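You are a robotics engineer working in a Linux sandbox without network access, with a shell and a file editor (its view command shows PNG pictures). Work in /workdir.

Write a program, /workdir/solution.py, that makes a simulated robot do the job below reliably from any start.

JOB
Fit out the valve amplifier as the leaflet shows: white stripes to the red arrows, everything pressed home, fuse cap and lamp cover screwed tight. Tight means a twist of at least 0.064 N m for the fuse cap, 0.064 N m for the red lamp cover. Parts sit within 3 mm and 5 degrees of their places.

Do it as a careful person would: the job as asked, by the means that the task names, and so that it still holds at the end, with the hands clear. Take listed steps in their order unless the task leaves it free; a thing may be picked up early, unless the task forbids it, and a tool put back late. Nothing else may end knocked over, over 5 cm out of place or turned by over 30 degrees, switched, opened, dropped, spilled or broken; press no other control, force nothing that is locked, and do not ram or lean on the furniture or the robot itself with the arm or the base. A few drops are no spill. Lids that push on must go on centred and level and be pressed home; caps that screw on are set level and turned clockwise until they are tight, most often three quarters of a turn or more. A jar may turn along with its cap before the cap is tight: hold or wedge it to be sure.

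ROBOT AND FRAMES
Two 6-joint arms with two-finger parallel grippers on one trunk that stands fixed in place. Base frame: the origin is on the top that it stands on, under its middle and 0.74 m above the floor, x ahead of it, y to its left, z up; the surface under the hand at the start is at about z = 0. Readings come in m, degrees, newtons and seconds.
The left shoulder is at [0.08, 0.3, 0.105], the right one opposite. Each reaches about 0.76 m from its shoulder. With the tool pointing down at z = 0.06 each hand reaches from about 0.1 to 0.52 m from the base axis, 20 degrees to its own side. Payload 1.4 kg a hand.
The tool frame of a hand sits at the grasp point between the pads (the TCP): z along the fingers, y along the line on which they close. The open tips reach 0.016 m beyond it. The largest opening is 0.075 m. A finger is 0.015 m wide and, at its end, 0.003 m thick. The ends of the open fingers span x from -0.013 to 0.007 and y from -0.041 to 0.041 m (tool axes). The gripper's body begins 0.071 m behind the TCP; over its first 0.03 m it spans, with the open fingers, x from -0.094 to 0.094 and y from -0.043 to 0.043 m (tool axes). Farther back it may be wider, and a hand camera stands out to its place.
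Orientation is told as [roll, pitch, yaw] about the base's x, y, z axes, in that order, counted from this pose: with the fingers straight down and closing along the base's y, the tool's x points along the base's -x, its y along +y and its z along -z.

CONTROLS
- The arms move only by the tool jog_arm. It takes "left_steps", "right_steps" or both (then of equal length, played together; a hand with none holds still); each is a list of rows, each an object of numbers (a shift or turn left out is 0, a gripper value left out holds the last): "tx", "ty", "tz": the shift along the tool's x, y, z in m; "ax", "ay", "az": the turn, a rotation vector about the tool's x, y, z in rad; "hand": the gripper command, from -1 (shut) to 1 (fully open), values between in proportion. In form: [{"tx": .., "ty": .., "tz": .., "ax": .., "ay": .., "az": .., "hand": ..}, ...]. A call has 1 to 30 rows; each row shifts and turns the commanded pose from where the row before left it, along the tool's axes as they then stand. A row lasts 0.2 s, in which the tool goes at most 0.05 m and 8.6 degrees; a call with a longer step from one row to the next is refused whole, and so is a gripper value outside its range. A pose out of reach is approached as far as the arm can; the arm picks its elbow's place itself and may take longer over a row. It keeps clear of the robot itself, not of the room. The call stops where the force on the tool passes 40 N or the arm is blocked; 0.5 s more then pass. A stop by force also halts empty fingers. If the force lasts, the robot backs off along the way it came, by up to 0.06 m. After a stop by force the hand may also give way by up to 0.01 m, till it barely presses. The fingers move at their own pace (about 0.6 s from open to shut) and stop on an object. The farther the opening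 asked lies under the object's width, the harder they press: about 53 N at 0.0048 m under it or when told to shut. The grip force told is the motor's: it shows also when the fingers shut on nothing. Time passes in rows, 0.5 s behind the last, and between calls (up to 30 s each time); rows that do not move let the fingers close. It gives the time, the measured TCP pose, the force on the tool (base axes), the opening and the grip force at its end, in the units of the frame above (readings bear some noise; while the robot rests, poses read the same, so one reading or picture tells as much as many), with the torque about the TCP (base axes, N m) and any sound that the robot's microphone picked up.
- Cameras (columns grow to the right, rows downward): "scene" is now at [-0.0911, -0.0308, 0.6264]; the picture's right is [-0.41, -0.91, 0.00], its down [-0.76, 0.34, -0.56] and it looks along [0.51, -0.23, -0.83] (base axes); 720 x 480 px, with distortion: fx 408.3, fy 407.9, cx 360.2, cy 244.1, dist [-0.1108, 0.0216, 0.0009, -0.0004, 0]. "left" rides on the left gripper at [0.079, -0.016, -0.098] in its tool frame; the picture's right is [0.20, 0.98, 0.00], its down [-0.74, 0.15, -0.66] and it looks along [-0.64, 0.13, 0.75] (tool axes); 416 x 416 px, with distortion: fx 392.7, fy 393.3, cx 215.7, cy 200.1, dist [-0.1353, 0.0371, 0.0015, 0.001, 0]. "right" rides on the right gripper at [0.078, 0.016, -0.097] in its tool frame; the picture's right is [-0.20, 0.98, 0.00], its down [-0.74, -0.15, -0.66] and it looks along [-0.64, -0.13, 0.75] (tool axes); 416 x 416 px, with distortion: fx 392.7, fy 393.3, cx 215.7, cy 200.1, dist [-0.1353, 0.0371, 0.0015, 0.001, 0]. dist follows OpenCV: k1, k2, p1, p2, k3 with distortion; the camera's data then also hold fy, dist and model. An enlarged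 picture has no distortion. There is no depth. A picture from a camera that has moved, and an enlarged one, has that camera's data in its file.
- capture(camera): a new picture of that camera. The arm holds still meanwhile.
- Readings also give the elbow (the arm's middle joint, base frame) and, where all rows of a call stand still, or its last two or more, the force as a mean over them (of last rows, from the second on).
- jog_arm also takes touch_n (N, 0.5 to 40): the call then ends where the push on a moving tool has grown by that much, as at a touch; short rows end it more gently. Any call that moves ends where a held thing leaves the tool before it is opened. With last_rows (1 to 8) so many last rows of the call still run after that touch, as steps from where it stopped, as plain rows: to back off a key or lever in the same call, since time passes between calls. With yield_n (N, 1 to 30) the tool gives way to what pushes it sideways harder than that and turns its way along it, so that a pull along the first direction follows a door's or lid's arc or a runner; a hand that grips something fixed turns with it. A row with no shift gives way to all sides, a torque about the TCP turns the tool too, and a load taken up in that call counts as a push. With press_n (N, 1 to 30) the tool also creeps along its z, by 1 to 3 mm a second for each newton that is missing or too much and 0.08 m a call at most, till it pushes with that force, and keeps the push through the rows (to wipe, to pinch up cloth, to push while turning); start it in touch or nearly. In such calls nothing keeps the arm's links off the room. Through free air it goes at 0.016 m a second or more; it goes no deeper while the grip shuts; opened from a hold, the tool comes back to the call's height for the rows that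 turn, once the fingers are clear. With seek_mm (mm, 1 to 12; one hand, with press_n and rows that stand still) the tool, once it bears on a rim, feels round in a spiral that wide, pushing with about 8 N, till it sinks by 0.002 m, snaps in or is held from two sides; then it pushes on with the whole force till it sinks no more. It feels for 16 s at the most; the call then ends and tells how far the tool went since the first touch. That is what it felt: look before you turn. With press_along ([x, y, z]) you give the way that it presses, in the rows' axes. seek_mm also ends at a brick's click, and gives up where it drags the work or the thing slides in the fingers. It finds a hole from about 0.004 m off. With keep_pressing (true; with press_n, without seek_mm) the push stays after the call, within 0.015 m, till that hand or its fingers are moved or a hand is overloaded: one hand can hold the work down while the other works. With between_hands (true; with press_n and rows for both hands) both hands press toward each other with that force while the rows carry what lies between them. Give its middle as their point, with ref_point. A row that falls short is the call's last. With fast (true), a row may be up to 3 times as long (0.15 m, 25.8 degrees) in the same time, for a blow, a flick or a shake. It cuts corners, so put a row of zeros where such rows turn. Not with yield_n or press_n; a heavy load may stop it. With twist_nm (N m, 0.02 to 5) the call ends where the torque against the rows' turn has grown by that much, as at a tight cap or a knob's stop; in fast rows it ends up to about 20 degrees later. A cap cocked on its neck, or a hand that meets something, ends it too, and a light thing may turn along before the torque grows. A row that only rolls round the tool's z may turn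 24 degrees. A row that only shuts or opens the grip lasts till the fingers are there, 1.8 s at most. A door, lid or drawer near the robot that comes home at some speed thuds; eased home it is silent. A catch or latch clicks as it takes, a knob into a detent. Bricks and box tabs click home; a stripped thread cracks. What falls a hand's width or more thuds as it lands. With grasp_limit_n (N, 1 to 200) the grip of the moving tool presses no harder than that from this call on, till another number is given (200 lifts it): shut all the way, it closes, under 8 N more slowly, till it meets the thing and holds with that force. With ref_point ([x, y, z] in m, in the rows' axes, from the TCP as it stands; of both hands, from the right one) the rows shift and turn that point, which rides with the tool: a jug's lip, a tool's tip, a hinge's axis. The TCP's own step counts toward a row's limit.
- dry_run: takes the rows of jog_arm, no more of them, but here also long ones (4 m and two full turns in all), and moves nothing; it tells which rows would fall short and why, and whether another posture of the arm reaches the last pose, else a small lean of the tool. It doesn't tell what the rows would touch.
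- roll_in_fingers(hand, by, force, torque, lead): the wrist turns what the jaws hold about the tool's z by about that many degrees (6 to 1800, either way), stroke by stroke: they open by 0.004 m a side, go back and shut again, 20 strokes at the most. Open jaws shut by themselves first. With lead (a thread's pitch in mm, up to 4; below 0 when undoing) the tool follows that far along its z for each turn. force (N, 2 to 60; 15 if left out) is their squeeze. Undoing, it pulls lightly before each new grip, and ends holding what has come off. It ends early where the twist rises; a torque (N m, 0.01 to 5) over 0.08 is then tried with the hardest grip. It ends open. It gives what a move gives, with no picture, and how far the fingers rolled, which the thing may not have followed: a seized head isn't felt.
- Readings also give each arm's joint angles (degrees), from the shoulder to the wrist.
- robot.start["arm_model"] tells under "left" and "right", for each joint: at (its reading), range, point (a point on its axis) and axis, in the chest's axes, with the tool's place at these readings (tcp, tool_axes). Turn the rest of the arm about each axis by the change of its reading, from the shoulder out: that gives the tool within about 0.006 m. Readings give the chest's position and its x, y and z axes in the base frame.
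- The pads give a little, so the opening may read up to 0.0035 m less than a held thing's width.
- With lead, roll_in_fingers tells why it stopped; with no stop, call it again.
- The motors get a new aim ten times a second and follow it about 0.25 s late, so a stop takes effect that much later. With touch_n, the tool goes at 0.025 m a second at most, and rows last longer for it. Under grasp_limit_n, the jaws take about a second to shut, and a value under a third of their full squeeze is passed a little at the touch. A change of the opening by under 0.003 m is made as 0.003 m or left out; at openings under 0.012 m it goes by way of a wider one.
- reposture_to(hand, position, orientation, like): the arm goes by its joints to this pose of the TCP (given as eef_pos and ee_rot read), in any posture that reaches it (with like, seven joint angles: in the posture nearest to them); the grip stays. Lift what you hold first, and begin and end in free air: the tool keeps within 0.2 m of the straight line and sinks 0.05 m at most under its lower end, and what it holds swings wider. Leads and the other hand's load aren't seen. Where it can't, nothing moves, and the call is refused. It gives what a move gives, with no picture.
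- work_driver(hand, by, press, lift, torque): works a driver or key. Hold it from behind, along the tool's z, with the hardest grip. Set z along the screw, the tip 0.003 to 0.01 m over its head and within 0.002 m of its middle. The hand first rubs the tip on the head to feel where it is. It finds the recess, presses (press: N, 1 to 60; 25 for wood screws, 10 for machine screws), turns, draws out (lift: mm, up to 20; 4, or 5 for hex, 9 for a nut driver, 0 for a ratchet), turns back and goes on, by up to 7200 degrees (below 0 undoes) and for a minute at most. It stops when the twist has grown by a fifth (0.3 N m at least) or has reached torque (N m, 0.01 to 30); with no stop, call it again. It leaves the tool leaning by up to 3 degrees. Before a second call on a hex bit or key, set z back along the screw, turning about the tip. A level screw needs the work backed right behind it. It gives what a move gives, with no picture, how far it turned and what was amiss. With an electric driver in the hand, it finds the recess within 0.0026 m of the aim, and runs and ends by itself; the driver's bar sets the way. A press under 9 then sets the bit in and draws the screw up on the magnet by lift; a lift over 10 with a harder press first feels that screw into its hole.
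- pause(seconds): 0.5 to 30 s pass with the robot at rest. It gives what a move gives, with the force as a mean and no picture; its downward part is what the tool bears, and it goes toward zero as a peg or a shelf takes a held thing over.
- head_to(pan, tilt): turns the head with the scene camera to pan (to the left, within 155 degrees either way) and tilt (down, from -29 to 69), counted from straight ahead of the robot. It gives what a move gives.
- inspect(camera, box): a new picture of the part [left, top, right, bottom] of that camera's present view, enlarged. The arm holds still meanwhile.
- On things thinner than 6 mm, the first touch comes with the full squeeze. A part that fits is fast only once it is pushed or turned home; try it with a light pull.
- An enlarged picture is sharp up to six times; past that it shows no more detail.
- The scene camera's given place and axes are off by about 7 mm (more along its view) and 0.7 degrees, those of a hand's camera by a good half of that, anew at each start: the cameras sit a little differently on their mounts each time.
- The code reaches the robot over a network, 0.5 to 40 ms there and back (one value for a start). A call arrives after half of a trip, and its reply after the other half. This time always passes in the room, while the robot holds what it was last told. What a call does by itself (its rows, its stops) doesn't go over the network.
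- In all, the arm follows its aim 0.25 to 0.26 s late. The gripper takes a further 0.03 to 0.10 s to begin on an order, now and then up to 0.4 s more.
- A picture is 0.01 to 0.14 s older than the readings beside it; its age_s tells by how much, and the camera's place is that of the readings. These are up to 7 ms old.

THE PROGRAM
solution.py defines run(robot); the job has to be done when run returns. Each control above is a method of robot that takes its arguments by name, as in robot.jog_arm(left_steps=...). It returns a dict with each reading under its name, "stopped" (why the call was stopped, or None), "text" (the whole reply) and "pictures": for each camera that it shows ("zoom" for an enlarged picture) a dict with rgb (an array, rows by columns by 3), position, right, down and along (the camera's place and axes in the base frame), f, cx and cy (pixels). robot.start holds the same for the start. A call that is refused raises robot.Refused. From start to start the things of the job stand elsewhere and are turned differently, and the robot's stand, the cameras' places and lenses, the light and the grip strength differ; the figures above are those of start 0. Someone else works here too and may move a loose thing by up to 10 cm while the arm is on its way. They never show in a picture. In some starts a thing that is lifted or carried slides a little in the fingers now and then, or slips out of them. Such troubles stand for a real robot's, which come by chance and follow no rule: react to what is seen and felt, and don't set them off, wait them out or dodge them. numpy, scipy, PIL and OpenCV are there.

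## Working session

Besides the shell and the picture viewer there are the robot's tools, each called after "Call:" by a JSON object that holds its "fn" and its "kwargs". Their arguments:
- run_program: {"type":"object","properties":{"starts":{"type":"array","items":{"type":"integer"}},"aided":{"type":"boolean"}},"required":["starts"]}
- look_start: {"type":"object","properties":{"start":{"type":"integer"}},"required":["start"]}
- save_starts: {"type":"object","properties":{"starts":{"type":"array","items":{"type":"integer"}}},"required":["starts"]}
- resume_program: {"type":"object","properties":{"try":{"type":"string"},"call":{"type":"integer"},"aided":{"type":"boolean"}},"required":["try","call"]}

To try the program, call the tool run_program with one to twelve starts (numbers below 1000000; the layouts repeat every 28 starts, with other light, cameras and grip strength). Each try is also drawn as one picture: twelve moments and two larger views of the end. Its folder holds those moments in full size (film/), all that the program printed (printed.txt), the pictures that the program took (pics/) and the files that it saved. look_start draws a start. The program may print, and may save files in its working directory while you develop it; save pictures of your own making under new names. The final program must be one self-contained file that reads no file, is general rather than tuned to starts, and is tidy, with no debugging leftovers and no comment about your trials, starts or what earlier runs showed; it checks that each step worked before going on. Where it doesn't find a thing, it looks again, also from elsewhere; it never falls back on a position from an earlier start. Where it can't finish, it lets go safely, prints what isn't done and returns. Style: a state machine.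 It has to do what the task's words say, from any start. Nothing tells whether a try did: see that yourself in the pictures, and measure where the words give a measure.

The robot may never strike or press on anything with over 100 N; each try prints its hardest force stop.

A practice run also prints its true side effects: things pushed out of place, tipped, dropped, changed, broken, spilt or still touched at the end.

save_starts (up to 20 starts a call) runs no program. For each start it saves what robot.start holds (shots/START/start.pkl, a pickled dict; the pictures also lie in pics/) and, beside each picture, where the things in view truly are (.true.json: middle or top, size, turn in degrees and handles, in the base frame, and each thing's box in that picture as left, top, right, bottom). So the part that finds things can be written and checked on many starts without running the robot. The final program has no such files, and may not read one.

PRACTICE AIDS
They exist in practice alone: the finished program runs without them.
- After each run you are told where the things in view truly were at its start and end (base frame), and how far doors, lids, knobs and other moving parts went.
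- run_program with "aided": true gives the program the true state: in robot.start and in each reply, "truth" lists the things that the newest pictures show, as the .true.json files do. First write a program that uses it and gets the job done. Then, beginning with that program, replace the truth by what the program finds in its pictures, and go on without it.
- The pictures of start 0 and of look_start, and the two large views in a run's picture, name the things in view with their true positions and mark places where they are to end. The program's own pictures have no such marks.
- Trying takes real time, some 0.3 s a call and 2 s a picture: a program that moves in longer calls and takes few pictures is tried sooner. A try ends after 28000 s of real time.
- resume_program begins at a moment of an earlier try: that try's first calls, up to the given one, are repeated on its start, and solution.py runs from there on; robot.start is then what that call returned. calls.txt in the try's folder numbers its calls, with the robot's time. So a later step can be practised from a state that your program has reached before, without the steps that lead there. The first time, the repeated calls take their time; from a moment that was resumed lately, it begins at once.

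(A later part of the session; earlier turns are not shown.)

```bash
cd /workdir && cat src/85_hands.py src/90_job.py
```

```text
# ----------------------------------------------------------------------------
# Taking parts, putting them down and fitting them
# ----------------------------------------------------------------------------

GENTLE_SQUEEZE, FULL_SQUEEZE = 20.0, 200.0
HOLE_PLAY = 0.0008
TIGHT_TWIST, MOST_TURNS = 0.15, 3


def pinched(kind, grip):
    """How a part sits in the tool's frame once the pads have centred it and squared it up."""
    foot, axis = grip[:3, 3], grip[:3, 2].copy()
    crosswise = abs(axis[1]) < 0.6
    height = np.clip((np.array([0, 0, TIP_Z - 0.005]) - foot) @ axis, 0, kind.length) if crosswise else kind.length / 2
    pinch = (foot + height * axis) * (1, 0, 1)
    axis = unit(axis * (1, not crosswise, 1))
    return along_axis(axis, pinch - height * axis, grip[:3, 0]), height


def search_pattern(play):
    """Offsets in widening rings, so close that a hole with that play cannot be missed."""
    return np.concatenate([np.zeros((3, 3))] + [1.5 * play * ring * circle(6 * ring) for ring in (1, 2)])


class Hands:
    """The work of the hand that holds a part."""

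    def __init__(self, rig, bench, arms, eyes):
        self.rig, self.bench, self.arms, self.eyes = rig, bench, arms, eyes
        self.opening, self.width = FULL_OPENING, 0.0

    def settle_at(self, tool, speed=0.06, tolerance=0.0015):
        """Glides to a pose and makes up for what the arm stays short of it."""
        rig, side = self.rig, self.arms.side
        lead = rig.lead_toward(side, tool)
        rig.glide(side, tool, speed, lead)
        if np.linalg.norm(rig.tool(side)[:3, 3] - tool[:3, 3]) > tolerance:
            rig.glide(side, tool, speed, np.clip(lead + joints_for(side, tool) - rig.joints(side), -3 * JOINT_LAG, 3 * JOINT_LAG))

    def squeeze(self, kind):
        self.rig.set_fingers(self.arms.side, 0.0, GENTLE_SQUEEZE if kind.length < 0.05 and kind is not KNOB else FULL_SQUEEZE)

    def take(self, part, pick):
        rig, arms, side = self.rig, self.arms, pick.side
        self.opening = pick.opening
        if abs(rig.aim[side] - pick.opening) > 0.002:
            rig.set_fingers(side, pick.opening)
        rig.glide(side, shifted(pick.tool, 0.7 * pick.way))
        self.settle_at(pick.tool)
        self.squeeze(part.kind)
        grip, height = pinched(part.kind, inverse(rig.tool(side)) @ part.frame)
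        self.width = rig.width(side)
        if not part.kind.radius_at(height) < self.width < pick.opening - 0.003:
            raise Trouble(f"the fingers did not close on the {part.kind.name}")
        arms.held, arms.grip, part.handled = part, grip, True

    def holds(self):
        return self.arms.held is not None and self.rig.width(self.arms.side) > 0.6 * self.width

    def make_sure_of_hold(self):
        if not self.holds():
            raise Trouble(f"the {self.arms.held.kind.name} has slipped out of the fingers")

    def lift(self, straight):
        """Draws the part straight up by so much, or else takes the best way into the clear."""
        rig, side = self.rig, self.arms.side
        tool = rig.tool(side)
        way = straight * UP if straight else way_off(rig.calibration, self.arms.router(side, self.width), tool, HOVER)[0]
        rig.glide(side, shifted(tool, way), 0.06)
        self.arms.follow()
        self.make_sure_of_hold()

    def let_go(self):
        rig, arms, part = self.rig, self.arms, self.arms.held
        rig.ease(arms.side)
        rig.set_fingers(arms.side, self.opening)
        arms.held = None
        self.back_off(part)

    def back_off(self, part):
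        rig, side = self.rig, self.arms.side
        tool = rig.tool(side)
        way, _ = way_from(rig.calibration, self.bench, part, side, self.opening, tool)
        rig.glide(side, shifted(tool, way))

    def lookouts(self, place, frame):
        """Tool poses from which to aim at a place: right over it, or first drawn back if the part would hide a hole."""
        arms, calibration = self.arms, self.rig.calibration
        over = shifted(frame, place.lift * UP) @ inverse(arms.grip)
        if isinstance(place, Rest) and place.hole and over[2, 0] > 0.3:
            tools = shifted(over, np.array([[0.0], [0.02]]) * UP - 0.042 * unit(over[:3, 0] * (1, 1, 0)))
            yield from tools[room_for(calibration, arms.router(arms.side, self.width), tools) > 0.005][:1]
        yield over

    def aim(self, place, frame, level=None):
        """Looks at the held part and its place; returns the pose in which it is to end there."""
        bench, part, foot = self.bench, self.arms.held, frame[:3, 3]
        self.make_sure_of_hold()
        if isinstance(place, Rest):
            sight = self.eyes.look_in_hand(level=level)
            if place.hole:
                bench.rack = fit_rack(sight, bench.rack, 0.008)[0]
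                foot = bench.hole_near(foot)
        else:
            post = np.array([*foot[:2], DECK_Z])
            sight = self.eyes.look_in_hand(post + 0.01 * np.vstack([circle(4), 2.5 * UP]), level)
            if place.holder:
                foot = foot + self.eyes.find_holder(sight, place.holder, post) - post
        keyed = isinstance(place, Seat) and part.kind.stripe
        return along_axis(frame[:3, 2], foot, (frame if keyed else part.frame)[:3, 0])

    def line_up(self, place, frame):
        """Moves the part until it shows right over its place; returns the pose in which it is to end."""
        rig, arms = self.rig, self.arms
        for _ in range(3):
            frame = self.aim(place, frame)
            column = shifted(frame @ inverse(arms.grip), np.linspace(place.lift, 0, 4)[:, None] * UP)
            step = step_between(rig.tool(arms.side), column[0])
            room = room_for(rig.calibration, empty_hand(arms.side, self.width, self.bench.obstacles([arms.held])), column)
            if room.min() < 0 or np.linalg.norm(step[3:]) > 30 * DEG:
                raise Trouble(f"the {arms.held.kind.name} sits too differently in the fingers")
            if np.linalg.norm(step[:3]) < 0.005 and np.linalg.norm(step[3:]) < 5 * DEG:
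                break
            rig.glide(arms.side, column[0], lead=rig.lead_toward(arms.side, column[0]))
        return frame

    def feed_in(self, place, frame, rim, play):
        """Feels for the way past a rim in light touches, then lowers the part to its pose."""
        rig, arms, descent, clearance = self.rig, self.arms, None, 0.004
        for attempt, offset in enumerate(search_pattern(play)):
            above = shifted(frame, offset + (rim + clearance - frame[2, 3]) * UP) @ inverse(arms.grip)
            descent = descent or Descent(rig, arms.side, arms.grip[:3, 3], above)
            descent.hover_at(above, play / 2)
            if descent.feel_down(rim, frame[2, 3]) < rim - min(0.4 * (rim - frame[2, 3]), 0.006):
                return
            if attempt < 2:
                frame, clearance = self.aim(place, frame, rim), 0.003
                descent.point = arms.grip[:3, 3]
        raise Trouble(f"the {arms.held.kind.name} does not go in")

    def put_down(self, rest, frame):
        arms, part = self.arms, self.arms.held
        frame = self.line_up(rest, frame)
        if rest.hole:
            self.feed_in(rest, frame, RACK_TOP - 0.002, HOLE_PLAY)
        else:
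            self.settle_at(shifted(frame, -0.0015 * UP) @ inverse(arms.grip), 0.04, 0.004)
        self.make_sure_of_hold()
        arms.follow()
        part.move_to(frame[:3, 3], frame[:3, 2])
        part.examined = part.stands
        self.let_go()

    def press_home(self, seat):
        """Pushes until the part snaps in, if it is one that does, and has come down to its level."""
        rig, arms = self.rig, self.arms
        for force in seat.push + np.array([0, 4, 8]):
            rig.push(arms.side, arms.grip[:3, 3], force)
            self.make_sure_of_hold()
            arms.follow()
            if "snap" in rig.heard if seat.push > 10 else arms.held.frame[2, 3] < seat.level + 0.003:
                return
        raise Trouble(f"the {arms.held.kind.name} does not go home")

    def insert(self, seat, frame):
        part = self.arms.held
        frame = self.line_up(seat, frame)
        if part.kind.stripe and not part.stripe_seen:
            raise Trouble(f"the stripe of the {part.kind.name} does not show")
        self.rig.heard = ""
        self.feed_in(seat, frame, seat.rim, seat.play)
        self.press_home(seat)
        return frame

    def screw_tight(self, seat):
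        """Turns a cap clockwise, in strokes as long as the arm has room for, until it resists."""
        rig, arms, side, part = self.rig, self.arms, self.arms.side, self.arms.held
        rig.ease(side)
        tool = arms.follow()
        axis, spins = pose(place=part.frame[:3, 3]), np.arange(-30, 31) * 8 * DEG
        tools = axis @ spun(spins) @ inverse(axis) @ tool
        tight_spots = np.flatnonzero(room_for(rig.calibration, empty_hand(side, self.opening, self.bench.obstacles([part])), tools) < 0.002)
        first, last = tight_spots[tight_spots < 30].max(initial=-1) + 1, tight_spots[tight_spots > 30].min(initial=61) - 1
        if last - first < 4:
            raise Trouble(f"there is no room to turn the {part.kind.name}")
        at, turned = 30, 0.0
        while turned < MOST_TURNS * 2 * np.pi:
            if at > first:
                stroke = joints_for(side, shifted(tools[first:at][::-1], -0.003 * UP))
                if rig.jog(side, stroke, twist_nm=TIGHT_TWIST)["stopped"]:
                    return
                turned += spins[at] - spins[first]
            rig.set_fingers(side, self.opening)
            rig.jog(side, joints_for(side, np.concatenate([tools[first + 1:last:2], tools[[last, last]]])), fast=True)
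            self.squeeze(part.kind)
            self.make_sure_of_hold()
            at = last
        raise Trouble(f"the {part.kind.name} does not get tight")


# ----------------------------------------------------------------------------
# The job
# ----------------------------------------------------------------------------

MOST_SETBACKS, MOST_SETBACKS_OF_SEAT, MOST_LEGS = 40, 8, 90


class State(enum.Enum):
    """Each state is worked by the job's method of that name, which returns the next state."""

    PREPARE = "prepare"
    SURVEY = "survey"
    SEARCH = "search"
    CHOOSE = "choose"
    APPROACH = "approach"
    GRASP = "grasp"
    CARRY = "carry"
    SET_DOWN = "set_down"
    INSERT = "insert"
    FASTEN = "fasten"
    CONFIRM = "confirm"
    RECOVER = "recover"
    FINISH = "finish"
    DONE = "done"


class Job:
    def __init__(self, robot):
        self.rig, self.seats = Rig(robot), leaflet_seats()
        self.bench = self.arms = self.eyes = self.hands = None
        self.seat = self.plan = self.pick = self.place = self.frame = None
        self.may_seat, self.calibrated, self.failed_in = False, False, None
        self.setbacks = self.legs = 0

    def run(self):
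        state = State.PREPARE
        while state is not State.DONE:
            try:
                state = getattr(self, state.value)()
            except Trouble as trouble:
                print(f"{state.value}: {trouble}")
                self.setbacks += 1
                self.failed_in = self.failed_in if state is State.RECOVER else state
                state = State.RECOVER if self.setbacks < MOST_SETBACKS else State.FINISH

    @property
    def part(self):
        return self.plan.part

    def future_solids(self, seats):
        return [solid for seat in seats if not seat.done for solid in Part(seat.kind, seat.frame(self.bench.chassis)).solids()]

    def plan_for(self, part, seat):
        return Plan(self.rig.calibration, self.bench, part, [seat], self.future_solids(self.seats))

    # Getting to know the bench

    def prepare(self):
        rig = self.rig
        place = find_chassis(rig.lenses["scene"])
        for y in (0.0, -0.3, 0.3):
            place = place or find_chassis(rig.turn_head(np.array([0.35, y, 0.0])))
        if place is None:
            print("The chassis is nowhere to be seen.")
            return State.FINISH
        rig.calibration.place_chassis(*place)
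        self.bench = Bench(rig.calibration.chassis)
        self.arms = Arms(rig, self.bench)
        self.eyes = Eyes(rig, self.bench, self.arms)
        self.hands = Hands(rig, self.bench, self.arms, self.eyes)
        self.arms.park_both()
        self.eyes.calibrate()
        self.calibrated = True
        return State.SURVEY

    def survey(self):
        self.arms.park_both()
        self.eyes.survey()
        return State.SEARCH

    def search(self):
        wanted = any(self.bench.missing(seat.kind) for seat in self.seats if not seat.done)
        return State.SEARCH if wanted and self.eyes.search() else State.CHOOSE

    # Choosing what to do next

    def choose(self):
        open_seats = [seat for seat in self.seats if not seat.done]
        due = [seat for seat in open_seats if seat.step == open_seats[0].step and seat.setbacks < MOST_SETBACKS_OF_SEAT]
        if not due or self.legs > MOST_LEGS:
            return State.FINISH
        self.seat = min(due, key=lambda seat: seat.setbacks // 2)
        for part in self.bench.loose():
            if part.sure and not part.safe and self.gets_shut_in(part) and self.move_aside(part):
                return State.APPROACH
        parts = self.bench.loose(self.seat.kind)
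        if not parts:
            self.seat.setbacks += 3
            return State.SURVEY
        choices = []
        for part in parts:
            plan = self.plan_for(part, self.seat)
            pick = plan.pick(True, self.arms.postures())
            if pick and pick.cost < HOPELESS:
                choices.append((pick.cost + part.setbacks + 5 * (not part.sure), plan, pick))
        if choices:
            _, self.plan, self.pick = min(choices, key=lambda choice: choice[0])
            self.may_seat = True
            return State.APPROACH
        self.seat.setbacks += 1
        near = [(min(np.linalg.norm(other.middle - part.middle) for part in parts), other) for other in self.bench.loose()]
        for distance, other in sorted(near, key=lambda entry: entry[0]):
            if 0 < distance < 0.12 and self.move_aside(other):
                return State.APPROACH
        return State.CHOOSE

    def gets_shut_in(self, part):
        """Whether the parts that are fitted before this one would leave no good hold on it; it is asked only once."""
        own = [seat for seat in self.seats if seat.kind is part.kind and not seat.done]
        part.safe = True
        if not own:
            return False
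        before = self.future_solids([seat for seat in self.seats if seat.step <= own[0].step and own != [seat]])
        if gaps(before, part.middle[None] + 0.05 * UP, 0.09, floor=False) > 0.05:
            return False
        ways = Reaches(self.rig.calibration, self.bench.obstacles([part]) + before, [rest_of(part)[0]], grasps_of(part.kind), 0.3)
        return ways.cost.min(initial=np.inf) > 1.1

    def move_aside(self, part):
        """Plans to bring a part to a good rest before its turn; returns whether that can be done."""
        self.plan = self.plan_for(part, next(seat for seat in self.seats if seat.kind is part.kind and not seat.done))
        self.may_seat = False
        self.pick = self.plan.pick(False, self.arms.postures())
        return self.pick is not None and self.pick.cost < HOPELESS

    # One leg of a part's way

    def approach(self):
        """Looks at the part from just short of the hold, until the best hold is the one that the hand is at."""
        rig, arms, part = self.rig, self.arms, self.part
        self.legs += 1
        for _ in range(6):
            hovers = part.examined and (part.oriented or part.kind is not SHIELD)
            if not hovers:
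                self.eyes.examine(part)
                part.setbacks += part.kind is SHIELD and not part.oriented
            else:
                hover = shifted(self.pick.tool, self.pick.way)
                arms.travel(self.pick.side, joints_for(self.pick.side, hover), self.pick.opening)
                self.eyes.check(part)
            self.pick = self.plan.pick(self.may_seat, arms.postures())
            if self.pick is None:
                raise Trouble(f"there is no hold on the {part.kind.name}")
            step = step_between(rig.tool(arms.side), shifted(self.pick.tool, self.pick.way))
            if hovers and self.pick.side == arms.side and np.linalg.norm(step[:3]) < 0.02 and np.linalg.norm(step[3:]) < 20 * DEG:
                return State.GRASP
        raise Trouble(f"no hold on the {part.kind.name} stays good")

    def grasp(self):
        straight = 0.025 * (self.part.in_rack or self.part.in_stand)
        self.hands.take(self.part, self.pick)
        self.hands.lift(straight)
        self.eyes.look_in_hand()
        return State.CARRY

    def carry(self):
        arms = self.arms
        for self.place, self.frame in itertools.islice(self.plan.puts(arms.side, self.pick.opening, arms.grip, self.may_seat), 8):
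            for tool in self.hands.lookouts(self.place, self.frame):
                if arms.can_reach(joints_for(arms.side, tool)):
                    arms.travel(arms.side, joints_for(arms.side, tool))
                    return State.SET_DOWN if isinstance(self.place, Rest) else State.INSERT
        raise Trouble(f"there is no place for the {self.part.kind.name} as it is held")

    def set_down(self):
        self.hands.put_down(self.place, self.frame)
        return State.CHOOSE

    def insert(self):
        self.frame = self.hands.insert(self.seat, self.frame)
        return State.FASTEN if self.seat.kind in (CAP, COVER) else State.CONFIRM

    def fasten(self):
        self.hands.screw_tight(self.seat)
        return State.CONFIRM

    def confirm(self):
        self.part.frame = self.frame
        self.hands.let_go()
        self.eyes.confirm(self.part)
        self.part.fitted = self.seat.done = True
        return State.CHOOSE

    # When something has not worked

    def recover(self):
        rig, arms, hands = self.rig, self.arms, self.hands
        if not self.calibrated:
            return State.PREPARE if self.setbacks < 3 else State.FINISH
        if self.failed_in in (State.SURVEY, State.SEARCH, State.CHOOSE):
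            return State.CHOOSE
        self.part.setbacks += 1
        self.seat.setbacks += self.may_seat
        if hands.holds():
            if self.failed_in in (State.SET_DOWN, State.INSERT, State.FASTEN):
                arms.follow()
                hands.lift(max(self.frame[2, 3] + self.place.lift - self.part.frame[2, 3], 0.002))
            self.may_seat &= self.part.setbacks % 2 == 1
            self.eyes.look_in_hand()
            return State.CARRY
        if arms.held:
            self.eyes.give_up(arms.held)
            arms.held = None
        if self.failed_in is not State.APPROACH:
            rig.set_fingers(arms.side, hands.opening)
            hands.back_off(self.part)
        self.part.examined = False
        return State.SEARCH

    def finish(self):
        try:
            if self.hands and self.hands.holds():
                self.may_seat = False
                self.carry()
                self.set_down()
            if self.arms:
                self.arms.park_both()
        except Trouble as trouble:
            print(f"finish: {trouble}")
        for seat in self.seats:
            if not seat.done:
                print(f"Not done: step {seat.step}, a {seat.kind.name}.")
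        return State.DONE


def run(robot):
    Job(robot).run()
```

```bash
cd /workdir && cat dev/wrap.py dev/w_slant.py dev/w_all.py build.sh
```

```text
"""Dev harness: logs states, saves annotated pictures and a record of looks."""
import sys,time,pickle,warnings,traceback,os; sys.path.insert(0,'/workdir/dev'); warnings.simplefilter('ignore')
import sol
from sol import *
np.set_printoptions(precision=1,suppress=True,linewidth=220)
_f=open('log.txt','w'); _t=time.time(); J=[None]; TR=[[]]; TC=[None]; N=[0]
def L(*a): print('%4.0f'%(J[0].rig.reply['clock'] if J[0] else 0),*a,file=_f,flush=True)
def extra(r): return ' | '.join(l for l in r['text'].split('\n') if not l.startswith(('left_','right_','chest','head','clock','left joints','right joints','truth')))
def around(obj,name,after=None,before=None):
    f=getattr(obj,name)
    def g(*a,**k):
        s=before(*a,**k) if before else None
        r=f(*a,**k)
        if after: after(r,s,*a,**k)
        return r
    setattr(obj,name,g)
def ch(p): return apply(inverse(J[0].bench.chassis),p)*1000
def truth_of(part):
    if TC[0] is None or J[0].bench is None: return None
    G=J[0].bench.chassis@inverse(TC[0]); T=[(apply(G,t['centre']),t) for t in TR[0] if t['name']==part.kind.name and 'centre' in t]
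    if not T: return None
    c,t=min(T,key=lambda e:np.linalg.norm(e[0]-part.middle)); return c,wrap(t.get('yaw',0)*DEG+heading(G[:3,0])),t.get('tilt')
def vs(part):
    t=truth_of(part)
    return '' if t is None else 'err %s tyaw %.0f/%.0f ttilt %s'%((part.middle-t[0])*1000,t[1]/DEG,heading(part.frame[:3,0 if part.stands else 2])/DEG,t[2])
def line(im,p,pts,col,closed=False):
    px=p.project(pts)
    if px.min()>-3000: cv2.polylines(im,[np.round((px*2+.5)*16).astype(np.int32)],closed,col,1,cv2.LINE_AA,4)
def outline(im,p,kind,frame,col):
    for h in (0,kind.length) if not kind.stripe else (.002,.014,.033,kind.length):
        line(im,p,apply(frame,kind.radius_at(h)*circle(24)+h*UP),col,True)
    if kind.stripe: line(im,p,apply(frame,[(.0143,0,.012),(.0143,0,.016)]),(0,0,255))
def shot(tag,sight,part,**k):
    N[0]+=1; p=sight.picture; im=cv2.resize(p.rgb[...,::-1].copy(),None,fx=2,fy=2,interpolation=cv2.INTER_CUBIC)
    outline(im,p,part.kind,part.frame,(0,255,0)); cv2.putText(im,'%d %s %s'%(N[0],tag,part.kind.name),(5,22),0,.7,(0,255,255),2)
    os.makedirs('m',exist_ok=True); cv2.imwrite('m/%03d.jpg'%N[0],im); rig=J[0].rig; B=J[0].bench
    d=dict(p.__dict__); d['rgb']=cv2.imencode('.png',p.rgb)[1]
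    pickle.dump(dict(tag=tag,pic=d,kind=part.kind.name,frame=part.frame,truth=truth_of(part),gains=J[0].eyes.gains[p.camera],joints={s:rig.joints(s) for s in SIDES},width={s:rig.width(s) for s in SIDES},
      chassis=B.chassis,rack=B.rack,tray=B.tray,leaflet=B.leaflet,parts=[(q.kind.name,q.frame,q.quality,q.fitted) for q in B.parts if q is not part],**k),open('m/%03d.pkl'%N[0],'wb'))
    return '#%d'%N[0]
def harness(robot,steps=None,kinds=None):
    job=Job(robot); J[0]=job; rig=job.rig
    if steps:
        for s in job.seats: s.done=s.step not in steps or bool(kinds and s.kind not in kinds)
    def jogged(side,joints,*a,**k): Q['jog']=np.reshape(joints,(-1,6))
    around(rig,'jog',before=jogged)
    def called(r,s,control,**k):
        if 'truth' in r and control in('capture','inspect'):
            TR[0]=r['truth']
            for t in r['truth']:
                if t['name']=='amplifier chassis': TC[0]=flat_pose(*t['centre'][:2],(t['yaw']+90)*DEG)@pose(place=(-.0045,.002,0))
        if r.get('stopped') or 'heard' in r['text'] or 'out of reach' in r['text']: L('   !',control,extra(r)[:300])
        if 'out of reach' in r['text'] and control=='jog_arm': L('     rows',np.round(Q['jog'][::3]/DEG).astype(int).tolist())
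    around(rig,'call',called)
    for st in State:
        if st is State.DONE: continue
        def make(st,f):
            def g():
                t=time.process_time()
                try: r=f()
                except Trouble as e: L('TROUBLE in',st.value,':',e); raise
                B=job.bench; x=''
                if st in(State.SURVEY,State.SEARCH): x=str([(k.name,int(B.missing(k))) for k in KINDS if B.missing(k)])+' unseen %d'%len(job.eyes.unseen)
                if st is State.CHOOSE and r is State.APPROACH: x='=== %s at %s stands %d may_seat %d cost %.1f %s'%(job.part.kind.name,ch(job.part.middle),job.part.stands,job.may_seat,job.pick.cost,job.pick.side)
                if st is State.CARRY: x='-> %s %s'%('SEAT' if isinstance(job.place,Seat) else 'hole' if job.place.hole else 'stand' if job.frame[2,2]>.8 else 'lay',ch(job.frame[:3,3]))+' toolz %s'%(rig.tool(job.arms.side)[:3,2]*100)
                L(st.value,'cpu %.1f'%(time.process_time()-t),x); return r
            return g
        setattr(job,st.value,make(st,getattr(job,st.value)))
    def refitted(r,s,sight,bench,part,*a):
        if sight.picture.camera!='scene' and job.plan and part is job.part: L('   check',shot('check',sight,part,prior=s),'q %.2f'%r,'moved',(part.frame[:3,3]-s[:3,3])*1000,'stripe',int(part.stripe_seen),'or',int(part.oriented),vs(part))
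    around(sol,'refit',refitted,lambda sight,bench,part,*a:part.frame.copy())
    Q={}
    around(sol,'fit_held',lambda r,s,*a:Q.update(held=r)); around(sol,'find_stripe',lambda r,s,*a:Q.update(stripe=r))
    around(Eyes,'register',lambda r,s,*a:Q.update(reg=r))
    around(Eyes,'give_up',lambda r,s,e,part:L('   GIVE UP',part.kind.name,ch(part.middle)))
    around(rig.calibration,'take_in_level',lambda r,s,p,point,level:L('   level %.1f'%((point[2]-level)*1000),'->',(apply(r,point)-point)*1000))
    def looked(r,s,eyes,target=None,level=None):
        part=eyes.arms.held; d=step_between(s,eyes.arms.grip)
        L('   inhand',shot('hand',r,part,prior=rig.tool(eyes.arms.side)@s,level=level),'q %.2f'%Q['held'],'reg',Q['reg'],'stripe',int(Q.get('stripe',0)),'d',d[:3]*1000,d[3:]/DEG,'foot',ch(part.frame[:3,3]),vs(part))
    around(Eyes,'look_in_hand',looked,lambda eyes,*a,**k:eyes.arms.grip.copy())
    around(Eyes,'find_holder',lambda r,s,eyes,sight,kind,place:L('   holder',ch(r),'d',(r-place)*1000))
    def racked(r,s,sight,rack,reach):
        if sight.picture.camera!='scene': L('   rack n',r[1],'d',(r[0][:2,3]-rack[:2,3])*1000,'%.1f'%(heading((inverse(rack)@r[0])[:3,0])/DEG))
    around(sol,'fit_rack',racked)
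    around(Descent,'sink',lambda r,s,d,depth,*a:L('   sink %.1f from'%(depth*1000),s,'miss',d.miss()*1000,'at',ch(apply(rig.tool(d.side),d.point)),'F',rig.force(d.side)),lambda d,*a:d.miss()*1000)
    around(rig,'push',lambda r,s,side,point,force:L('   push',force,'foot',ch(apply(rig.tool(side),point)),'F',rig.force(side)))
    around(Hands,'take',lambda r,s,h,part,pick:L('   take w %.1f'%(h.width*1000),'miss',step_between(pick.tool,rig.tool(pick.side))[:3]*1000,'F',rig.force(pick.side),'g',rig.reply[pick.side+'_grasp_force']))
    def confirmed(r,s,eyes,part): L('   CONFIRM',shot('confirm',eyes.sight(rig.lenses[eyes.arms.side],[part]),part),part.kind.name,'q %.2f'%r[1],'d',(r[0][:3,3]-part.frame[:3,3])*1000,'tilt %.1f'%(np.arccos(r[0][2,2])/DEG),vs(part))
    around(Eyes,'confirm',confirmed)
    return job
def go(job):
    try: job.run()
    except Exception: L(traceback.format_exc()); print('CRASH')
    L('END real %.0f cpu %.0f'%(time.time()-_t,time.process_time()))
import sys; sys.path.insert(0,'/workdir/dev')
from wrap import *
def trial(h,frame,rim,radius,way,tilt,back,fz,fu,ahead,cap=False):
    rig,arms=h.rig,h.arms; side=arms.side; foot=arms.grip[:3,3]
    def tool(share,along,z):
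        turn=from_step(np.r_[0,0,0,share*tilt*np.cross(UP,way)*(-1 if cap else 1)])[:3,:3]
        return pose(turn@frame[:3,:3],np.r_[frame[:2,3],z]+along*way)@inverse(arms.grip)
    at=lambda:apply(rig.tool(side),foot)
    top=rim+.003+radius*np.sin(tilt)
    T=tool(1,-back,top)
    if room_for(rig.calibration,empty_hand(side,h.width,h.bench.obstacles([arms.held])),np.array([T,tool(1,ahead,rim-.003)])).min()<.002: return None
    J=joints_for(side,np.array([tool(.5,-back/2,top+.003),tool(1,-back,top+.005),T]))
    lead=JOINT_LAG*np.clip((J[2]-J[1])/(.3*DEG),-1,1)
    low=joints_for(side,tool(1,-back,rim-.001))
    rig.jog(side,[J[0],J[1],J[1],J[2]+lead,(J[2]+low)/2+lead,low+lead,bent(side,low,foot,-UP*fz*.5)+lead])
    p0=at(); z=min(p0[2],rim+.002)-.001
    F=-UP*fz+way*fu
    rows=[bent(side,joints_for(side,tool(1,-back+s*(ahead+back),z)),foot,-UP*fz+s*way*fu) for s in (.25,.5,.75,1)]
    rig.jog(side,rows); p1=at()
    rows=[bent(side,joints_for(side,tool(s,ahead,z-.002*(1-s))),foot,F) for s in (.75,.5,.25,0,0)]
    rig.jog(side,rows); p2=at()
    rig.push(side,foot,4); p3=at()
    return p0,p1,p2,p3
def experiment(h,place,frame,rim,play):
    rig,arms=h.rig,h.arms; side=arms.side; kind=arms.held.kind; rng=np.random.default_rng(int(os.getcwd().split('start')[-1]))
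    valve=bool(kind.stripe); radius=.01 if valve else kind.radius; centres=[]; t0=rig.reply['clock']
    err=.003 if valve else .0016; centre=frame[:3,3].copy(); k=0
    if not valve: rig.set_fingers(side,0.,200.)
    while rig.reply['clock']-t0<330:
        k+=1; T=rig.tool(side); fwd=unit(np.cross(UP,T[:3,1])); fwd*=np.sign(fwd@T[:3,0]); d=rng.integers(4); way=axis_turn(2,d*np.pi/2)@fwd
        tilt=rng.choice([6,10,15] if valve else [8,14,20])*DEG; fz=rng.choice([1.5,3]); fu=rng.choice([.5,2]); back=.005 if valve else .0022
        e=err*np.sqrt(rng.uniform(.15,1))*circle(36)[rng.integers(36)]*(len(centres)>0)
        if not centres: tilt=(10 if valve else 14)*DEG; e=rng.normal(size=3)*(1,1,0)*err*.1*min(k-1,6)
        f=pose(frame[:3,:3],centre+e); r=trial(h,f,rim,radius,way,tilt,back,fz,fu,err*.7)
        if r is None: rig.call('pause',seconds=.5); continue
        ok=r[3][2]<min(r[0][2],rim+.001)-.0028 or r[3][2]<rim-.005
        v=np.cross(UP,way); loc=lambda p:np.array([(p-centre)@way,(p-centre)@v,p[2]-rim])*1000
        rig.ease(side); p=apply(rig.tool(side),arms.grip[:3,3])
        if ok: centres.append(p.copy())
        L('TRIAL %s d %d tilt %.0f fz %.1f fu %.1f e %.1f %.1f ok %d'%(kind.name[:5],d,tilt/DEG,fz,fu,e@way*1000,e@v*1000,ok),*[loc(x) for x in r],loc(p))
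        if centres: centre[:2]=np.median(centres[-5:],0)[:2]
        rig.glide(side,shifted(rig.tool(side),(rim+.008-p[2])*UP),.05); h.make_sure_of_hold()
        if k%4==0:
            before=apply(rig.tool(side),arms.grip[:3,3]); g=h.aim(place,frame); L('    aim says',(g[:3,3]-centre)[:2]*1000)
    raise SystemExit
def run(robot):
    sol.MOST_SETBACKS=5; n=int(os.getcwd().split('start')[-1])
    steps,kinds={0:((2,),(TALL,)),2:((3,),None),8:((6,),(FUSE,)),24:((6,),(BULB,)),5:((4,5),None),9:((5,),None),3:((8,),None),4:((7,),None),6:((7,),(COVER,))}[n]
    if n in (0,2,8,24):
        old=Hands.feed_in
        Hands.feed_in=lambda h,place,*a:(experiment if isinstance(place,Rest) or not place.kind.stripe else old)(h,place,*a)
    try: go(harness(robot,steps=steps,kinds=kinds))
    except SystemExit: L('done')
import sys; sys.path.insert(0,'/workdir/dev')
from wrap import *
def run(robot): go(harness(robot))
#!/bin/bash
# build.sh            -> pure solution.py ;  build.sh dev/xxx.py -> dev wrapper as solution.py
cd /workdir; cat src/*.py > dev/sol.py
if [ -n "$1" ]; then cp $1 solution.py; else cp dev/sol.py solution.py; fi
```

```bash
cd /workdir && cat src/65_edges.py && wc runs/022_*/log.txt
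```

```text
# ----------------------------------------------------------------------------
# Measuring a part exactly by its edges
# ----------------------------------------------------------------------------

@dataclass
class Contour:
    """What shows as edges: rims, and the sides of opaque and of clear stretches. All are (height, radius) in mm."""

    opaque: list
    rims: list
    clear: tuple = ()

    def edges(self, eye, spacing):
        """Points on the edges that show from a place in the part's frame, and the ways in which the edges run."""
        eye, points, runs = eye / MM, [], []
        for line in (*self.opaque, *self.clear):
            for (z0, r0), (z1, r1) in zip(line, line[1:]):
                slope = (r1 - r0) / (z1 - z0)
                cosine = (r0 + slope * (eye[2] - z0)) / np.hypot(*eye[:2])
                count = round((z1 - z0) * np.hypot(*unit(eye - z0 * UP)[:2]) / spacing / (1 + (line in self.clear)))
                for angle in heading(eye) + np.array([1, -1]) * np.arccos(cosine) if abs(cosine) < 1 else ():
                    out, rise = np.array([np.cos(angle), np.sin(angle), 0]), (np.arange(count)[:, None] + 0.5) / max(count, 1) * (z1 - z0)
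                    points.append((r0 + slope * rise) * out + (z0 + rise) * UP)
                    runs.append(np.tile(unit(slope * out + UP), (count, 1)))
        for z, radius in self.rims:
            ring = circle(int(5 * radius / spacing))
            points.append(radius * ring + z * UP)
            runs.append(np.cross(UP, ring))
        points, runs = np.concatenate(points), np.concatenate(runs)
        rays, shows = eye - points, np.ones(len(points), bool)
        nearest = -np.sum(points[:, :2] * rays[:, :2], 1) / np.sum(rays[:, :2] ** 2, 1)
        for heights, radii in map(np.transpose, self.opaque):
            levels = np.clip(heights, heights[0] + 0.01, heights[-1] - 0.01)
            shares = np.column_stack([nearest, (levels - points[:, 2:]) / (rays[:, 2:] + 1e-9)])
            x, y, z = np.moveaxis(points[:, None] + shares[..., None] * rays[:, None], -1, 0)
            shows &= ~np.any((shares > 0) & (np.hypot(x, y) < np.interp(z, heights, radii, 0, 0) - 0.1), 1)
        return points[shows] * MM, runs[shows]


def valve_contour(base_top, micas, getter, glass):
    base, discs = [(14, 12.7), (15, 14.3), (base_top, 14.3)], [[(z - 0.3, 10.7), (z + 0.3, 10.7)] for z in micas]
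    return Contour([base, *discs, getter], base + [getter[0]] + [(z, 10.7) for z in micas], [[(base_top, 12.8)] + glass])


CONTOURS = {
    TALL: valve_contour(32.4, (43.4, 80.5), [(92.8, 14), (97.4, 10.8), (99.4, 4)],
                        [(37, 16), (89.9, 15.9), (94.8, 14.3), (98.5, 9), (100, 3)]),
    RECTIFIER: valve_contour(36.5, (48, 92), [(104.2, 12), (108.7, 10.7), (111, 3)],
                             [(43.4, 14), (76.8, 19.3), (88, 16.5), (94.6, 13.1), (104, 12.8), (109, 10.8)]),
    SHORT: valve_contour(32.4, (44, 57.2), [(72, 10.3), (73.8, 7.5), (75.2, 3)], [(36.6, 13.7), (67.2, 13.8), (71.3, 12), (74.2, 7.7), (76, 3)]),
    CAPACITOR: Contour([[(14, 12.7), (15, 14.3), (28, 14.3)], [(28, 15.7), (29, 16.9), (80.3, 16.9), (82, 14.6)]],
                       [(14, 12.7), (15, 14.3), (28, 15.7), (29, 16.9), (82, 14.6), (82, 13.5)]),
    SHIELD: Contour([[(0, 17.6), (7.3, 17.6), (9, 17.15), (67.9, 17.15), (70, 15.2)]],
                    [(0, 17.6), (0, 16.4), (67.9, 17.15), (70, 15.2), (70, 7.5)]),
    KNOB: Contour([[(0, 11.65), (3, 11.65)], [(3, 10.2), (16.2, 9.1), (17, 8.15)]], [(0, 11.65), (3, 11.65), (17, 8.15)]),
    COVER: Contour([[(0, 9.9), (12, 9.8), (13, 8.6), (20.3, 8.3), (24, 5.8), (25.3, 2.8)]], [(0, 9.9), (0, 7)]),
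    CAP: Contour([[(0, 10.05), (16, 10.05), (18, 8.6)]], [(0, 10.05), (18, 8.6)]),
    BULB: Contour([[(0, 4.45), (14, 4.45)], [(14, 4.55), (22.5, 4.75), (26, 3.3)]], [(0, 4.45), (14, 4.55), (26, 3.3)]),
    FUSE: Contour([[(0, 3.15), (6, 3.15)], [(6, 2.95), (26, 2.95)], [(26, 3.15), (32, 3.15)]], [(0, 3.15), (6, 3.15), (26, 3.15), (32, 3.15)]),
    FUSE_IN_STAND: Contour([[(0, 9), (11.7, 9)], [(12, 2.95), (26, 2.95)], [(26, 3.15), (32, 3.15)]], [(0, 9), (11.7, 9), (26, 3.15), (32, 3.15)]),
    FUSE_POST: Contour([[(0, 9.5), (19.1, 9.5)], [(20, 6.55), (25.2, 6.55)]], [(19.1, 9.5), (20, 6.55), (25.2, 6.55), (25.2, 3.3)]),
    SOCKET: Contour([[(0, 16.05), (3.5, 16.05)]], [(3.5, 16.05)]),
    SHAFT: Contour([[(2, 3), (13, 3)]], [(2, 3), (13, 3)]),
    LAMP_POST: Contour([[(0, 9.5), (7, 9.5)], [(7, 6.6), (13, 6.6)]], [(6.8, 9.5), (13, 6.6), (13.5, 5.3)]),
}


def edges_across(sight, pixels, normals, reach):
    """For each pixel, how far off along its normal the strongest edges lie, and how clear they are."""
    steps, along = np.arange(-int(reach) - 3, int(reach) + 4), normals[:, ::-1] * (1, -1)
    lines = np.mean([sample(sight.rgb, pixels[:, None] + steps[:, None] * normals[:, None] + side * along[:, None]) for side in (-1.2, 0, 1.2)], 0)
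    slope = np.linalg.norm(lines[:, 2:] - lines[:, :-2], axis=-1)
    before, here, after = slope[:, :-2], slope[:, 1:-1], slope[:, 2:]
    clear = np.where((here > before) & (here >= after), np.tanh((here / np.sqrt(lines[:, 2:-2].mean(-1) + 10)) ** 2 / 3), 0)
    places = steps[2:-2] + 0.5 * (before - after) / np.minimum(before - 2 * here + after, -1e-6)
    best = np.argsort(-clear * np.exp(-0.5 * (steps[2:-2] / reach) ** 2), axis=1)[:, :6]
    return np.take_along_axis(places, best, 1), np.take_along_axis(clear, best, 1)


def fit_edges(sight, kind, frame, pivot, moves):
    """Fits a part to the edges in a picture; returns its frame and the share of its edges that are met.

    The moves are shifts and turns about the pivot by which it may well be off.
    """
    picture, total, scale = sight.picture, np.zeros(len(moves)), sight.picture.scale_at(pivot)
    fine, chance = max(0.00015 / scale, 0.6), np.random.default_rng(0)

    def moved(offsets):
        return pose(place=pivot) @ from_step(offsets @ moves) @ pose(place=-pivot) @ frame

    for doubt in (1.0, 0.15):
        now = moved(total)
        local, runs = CONTOURS[kind].edges(apply(inverse(now), sight.eye), max(kind.radius / MM / 14, 0.4))
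        points = apply(now, local)
        shows = sight.sees(points)
        if shows.sum() < 20:
            return frame, 0.0
        points, runs = points[shows], runs[shows] @ now[:3, :3].T
        pixels = picture.project(points)
        normals = unit(picture.project(points + 1e-4 * runs) - pixels)[:, ::-1] * (1, -1)
        shifts = moves[:, None, :3] + np.cross(moves[:, None, 3:], points - pivot)
        effects = np.sum((picture.project(points + 0.01 * shifts) - pixels) * normals, -1) / 0.01
        spread = doubt * np.percentile(np.linalg.norm(effects, axis=0), 80)
        places, clear = edges_across(sight, pixels, normals, 2.5 * spread + 3 * fine)
        offsets = doubt * chance.normal(size=(int(50 * doubt), len(moves))) * np.linspace(0, 1.5, int(50 * doubt))[:, None]
        for width in np.geomspace(max(0.4 * spread, 1.5 * fine), fine, 10):
            votes = clear * np.exp(-0.5 * ((places - (offsets @ effects)[..., None]) / width) ** 2)
            weights = votes / (votes.sum(-1, keepdims=True) + 0.2) * 25 / len(points) / width ** 2
            normal = np.einsum("mn,in,jn->mij", weights.sum(-1), effects, effects) + np.eye(len(moves))
            offsets = np.linalg.solve(normal, ((weights * places).sum(-1) @ effects.T - total)[..., None])[..., 0]
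        met = votes.max(-1).mean(1)
        best = np.argmax(met - 0.005 * np.sum((offsets + total) ** 2, 1))
        total = total + offsets[best]
    return moved(total), float(met[best])


def fit_near(sight, kind, frame, pivot, moves, starts):
    """The best fit from the frame itself and from some starts, which are given as multiples of the moves."""
    fits = []
    for offsets in [np.zeros(len(moves)), *starts]:
        step = offsets @ moves
        start = pose(place=pivot) @ from_step(step) @ pose(place=-pivot) @ frame
        fitted, met = fit_edges(sight, kind, start, pivot + step[:3], moves)
        fits.append((met - 0.03 * offsets.any(), fitted, met))
    return max(fits, key=lambda fit: fit[0])[1:]


def refit(sight, bench, part, reach=0.003):
    """Fits a resting part anew, either way round if that is still in doubt; returns how surely it shows."""
    kind, fits = FUSE_IN_STAND if part.in_stand else part.kind, []
    moves = np.diag([reach, reach, 0.0015, 1 * DEG, 1 * DEG, 0 if part.stands else reach / kind.length])
    for way in (1,) if part.oriented or part.stands else (1, -1):
        start = along_axis(*bench.rested(part.kind, part.middle, way * part.frame[:3, 2])[::-1])
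        fits.append(fit_near(sight, kind, start, part.middle, moves, np.pad(1.8 * circle(4), ((0, 0), (0, 3)))))
    fits.sort(key=lambda fit: -fit[1])
    frame, met = fits[0]
    if met > DOUBTFUL * part.kind.least:
        part.move_to(frame[:3, 3], frame[:3, 2])
        part.oriented |= met > part.kind.least and (len(fits) == 1 or met - fits[1][1] > 0.12)
        study(sight, part)
    return met


def fit_held(sight, part, tool):
    """Fits a part between the fingers, as it was or else as it has slid; returns the share of its edges that are met."""
    foot, axis = part.frame[:3, 3], part.frame[:3, 2]
    pinch = foot + axis * ((apply(tool, (0, 0, 0.01)) - foot) @ axis)
    ways = np.kron(np.eye(2), tool[:3, :3].T)
    still = np.array([0.0008, 0.0004, 0.0008, 0.7 * DEG, 1 * DEG, 0.7 * DEG])[:, None] * ways
    slid = np.array([0.003, 0.0005, 0.003, 1.5 * DEG, 5 * DEG, 1.5 * DEG])[:, None] * ways
    frame, met = fit_edges(sight, part.kind, part.frame, pinch, still)
    other, better = fit_near(sight, part.kind, part.frame, pinch, slid, 1.8 * np.vstack([np.eye(6)[::2], -np.eye(6)[::2]]))
    if better > max(met + 0.05, DOUBTFUL * part.kind.least):
        frame, met = other, better
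    if met > DOUBTFUL * part.kind.least:
        part.move_to(frame[:3, 3], frame[:3, 2])
    return met
  102  1337  7009 runs/022_start3/log.txt
   73  1106  5746 runs/022_start4/log.txt
  162  2659 13223 runs/022_start5/log.txt
   44   665  3317 runs/022_start9/log.txt
  381  5767 29295 total
```

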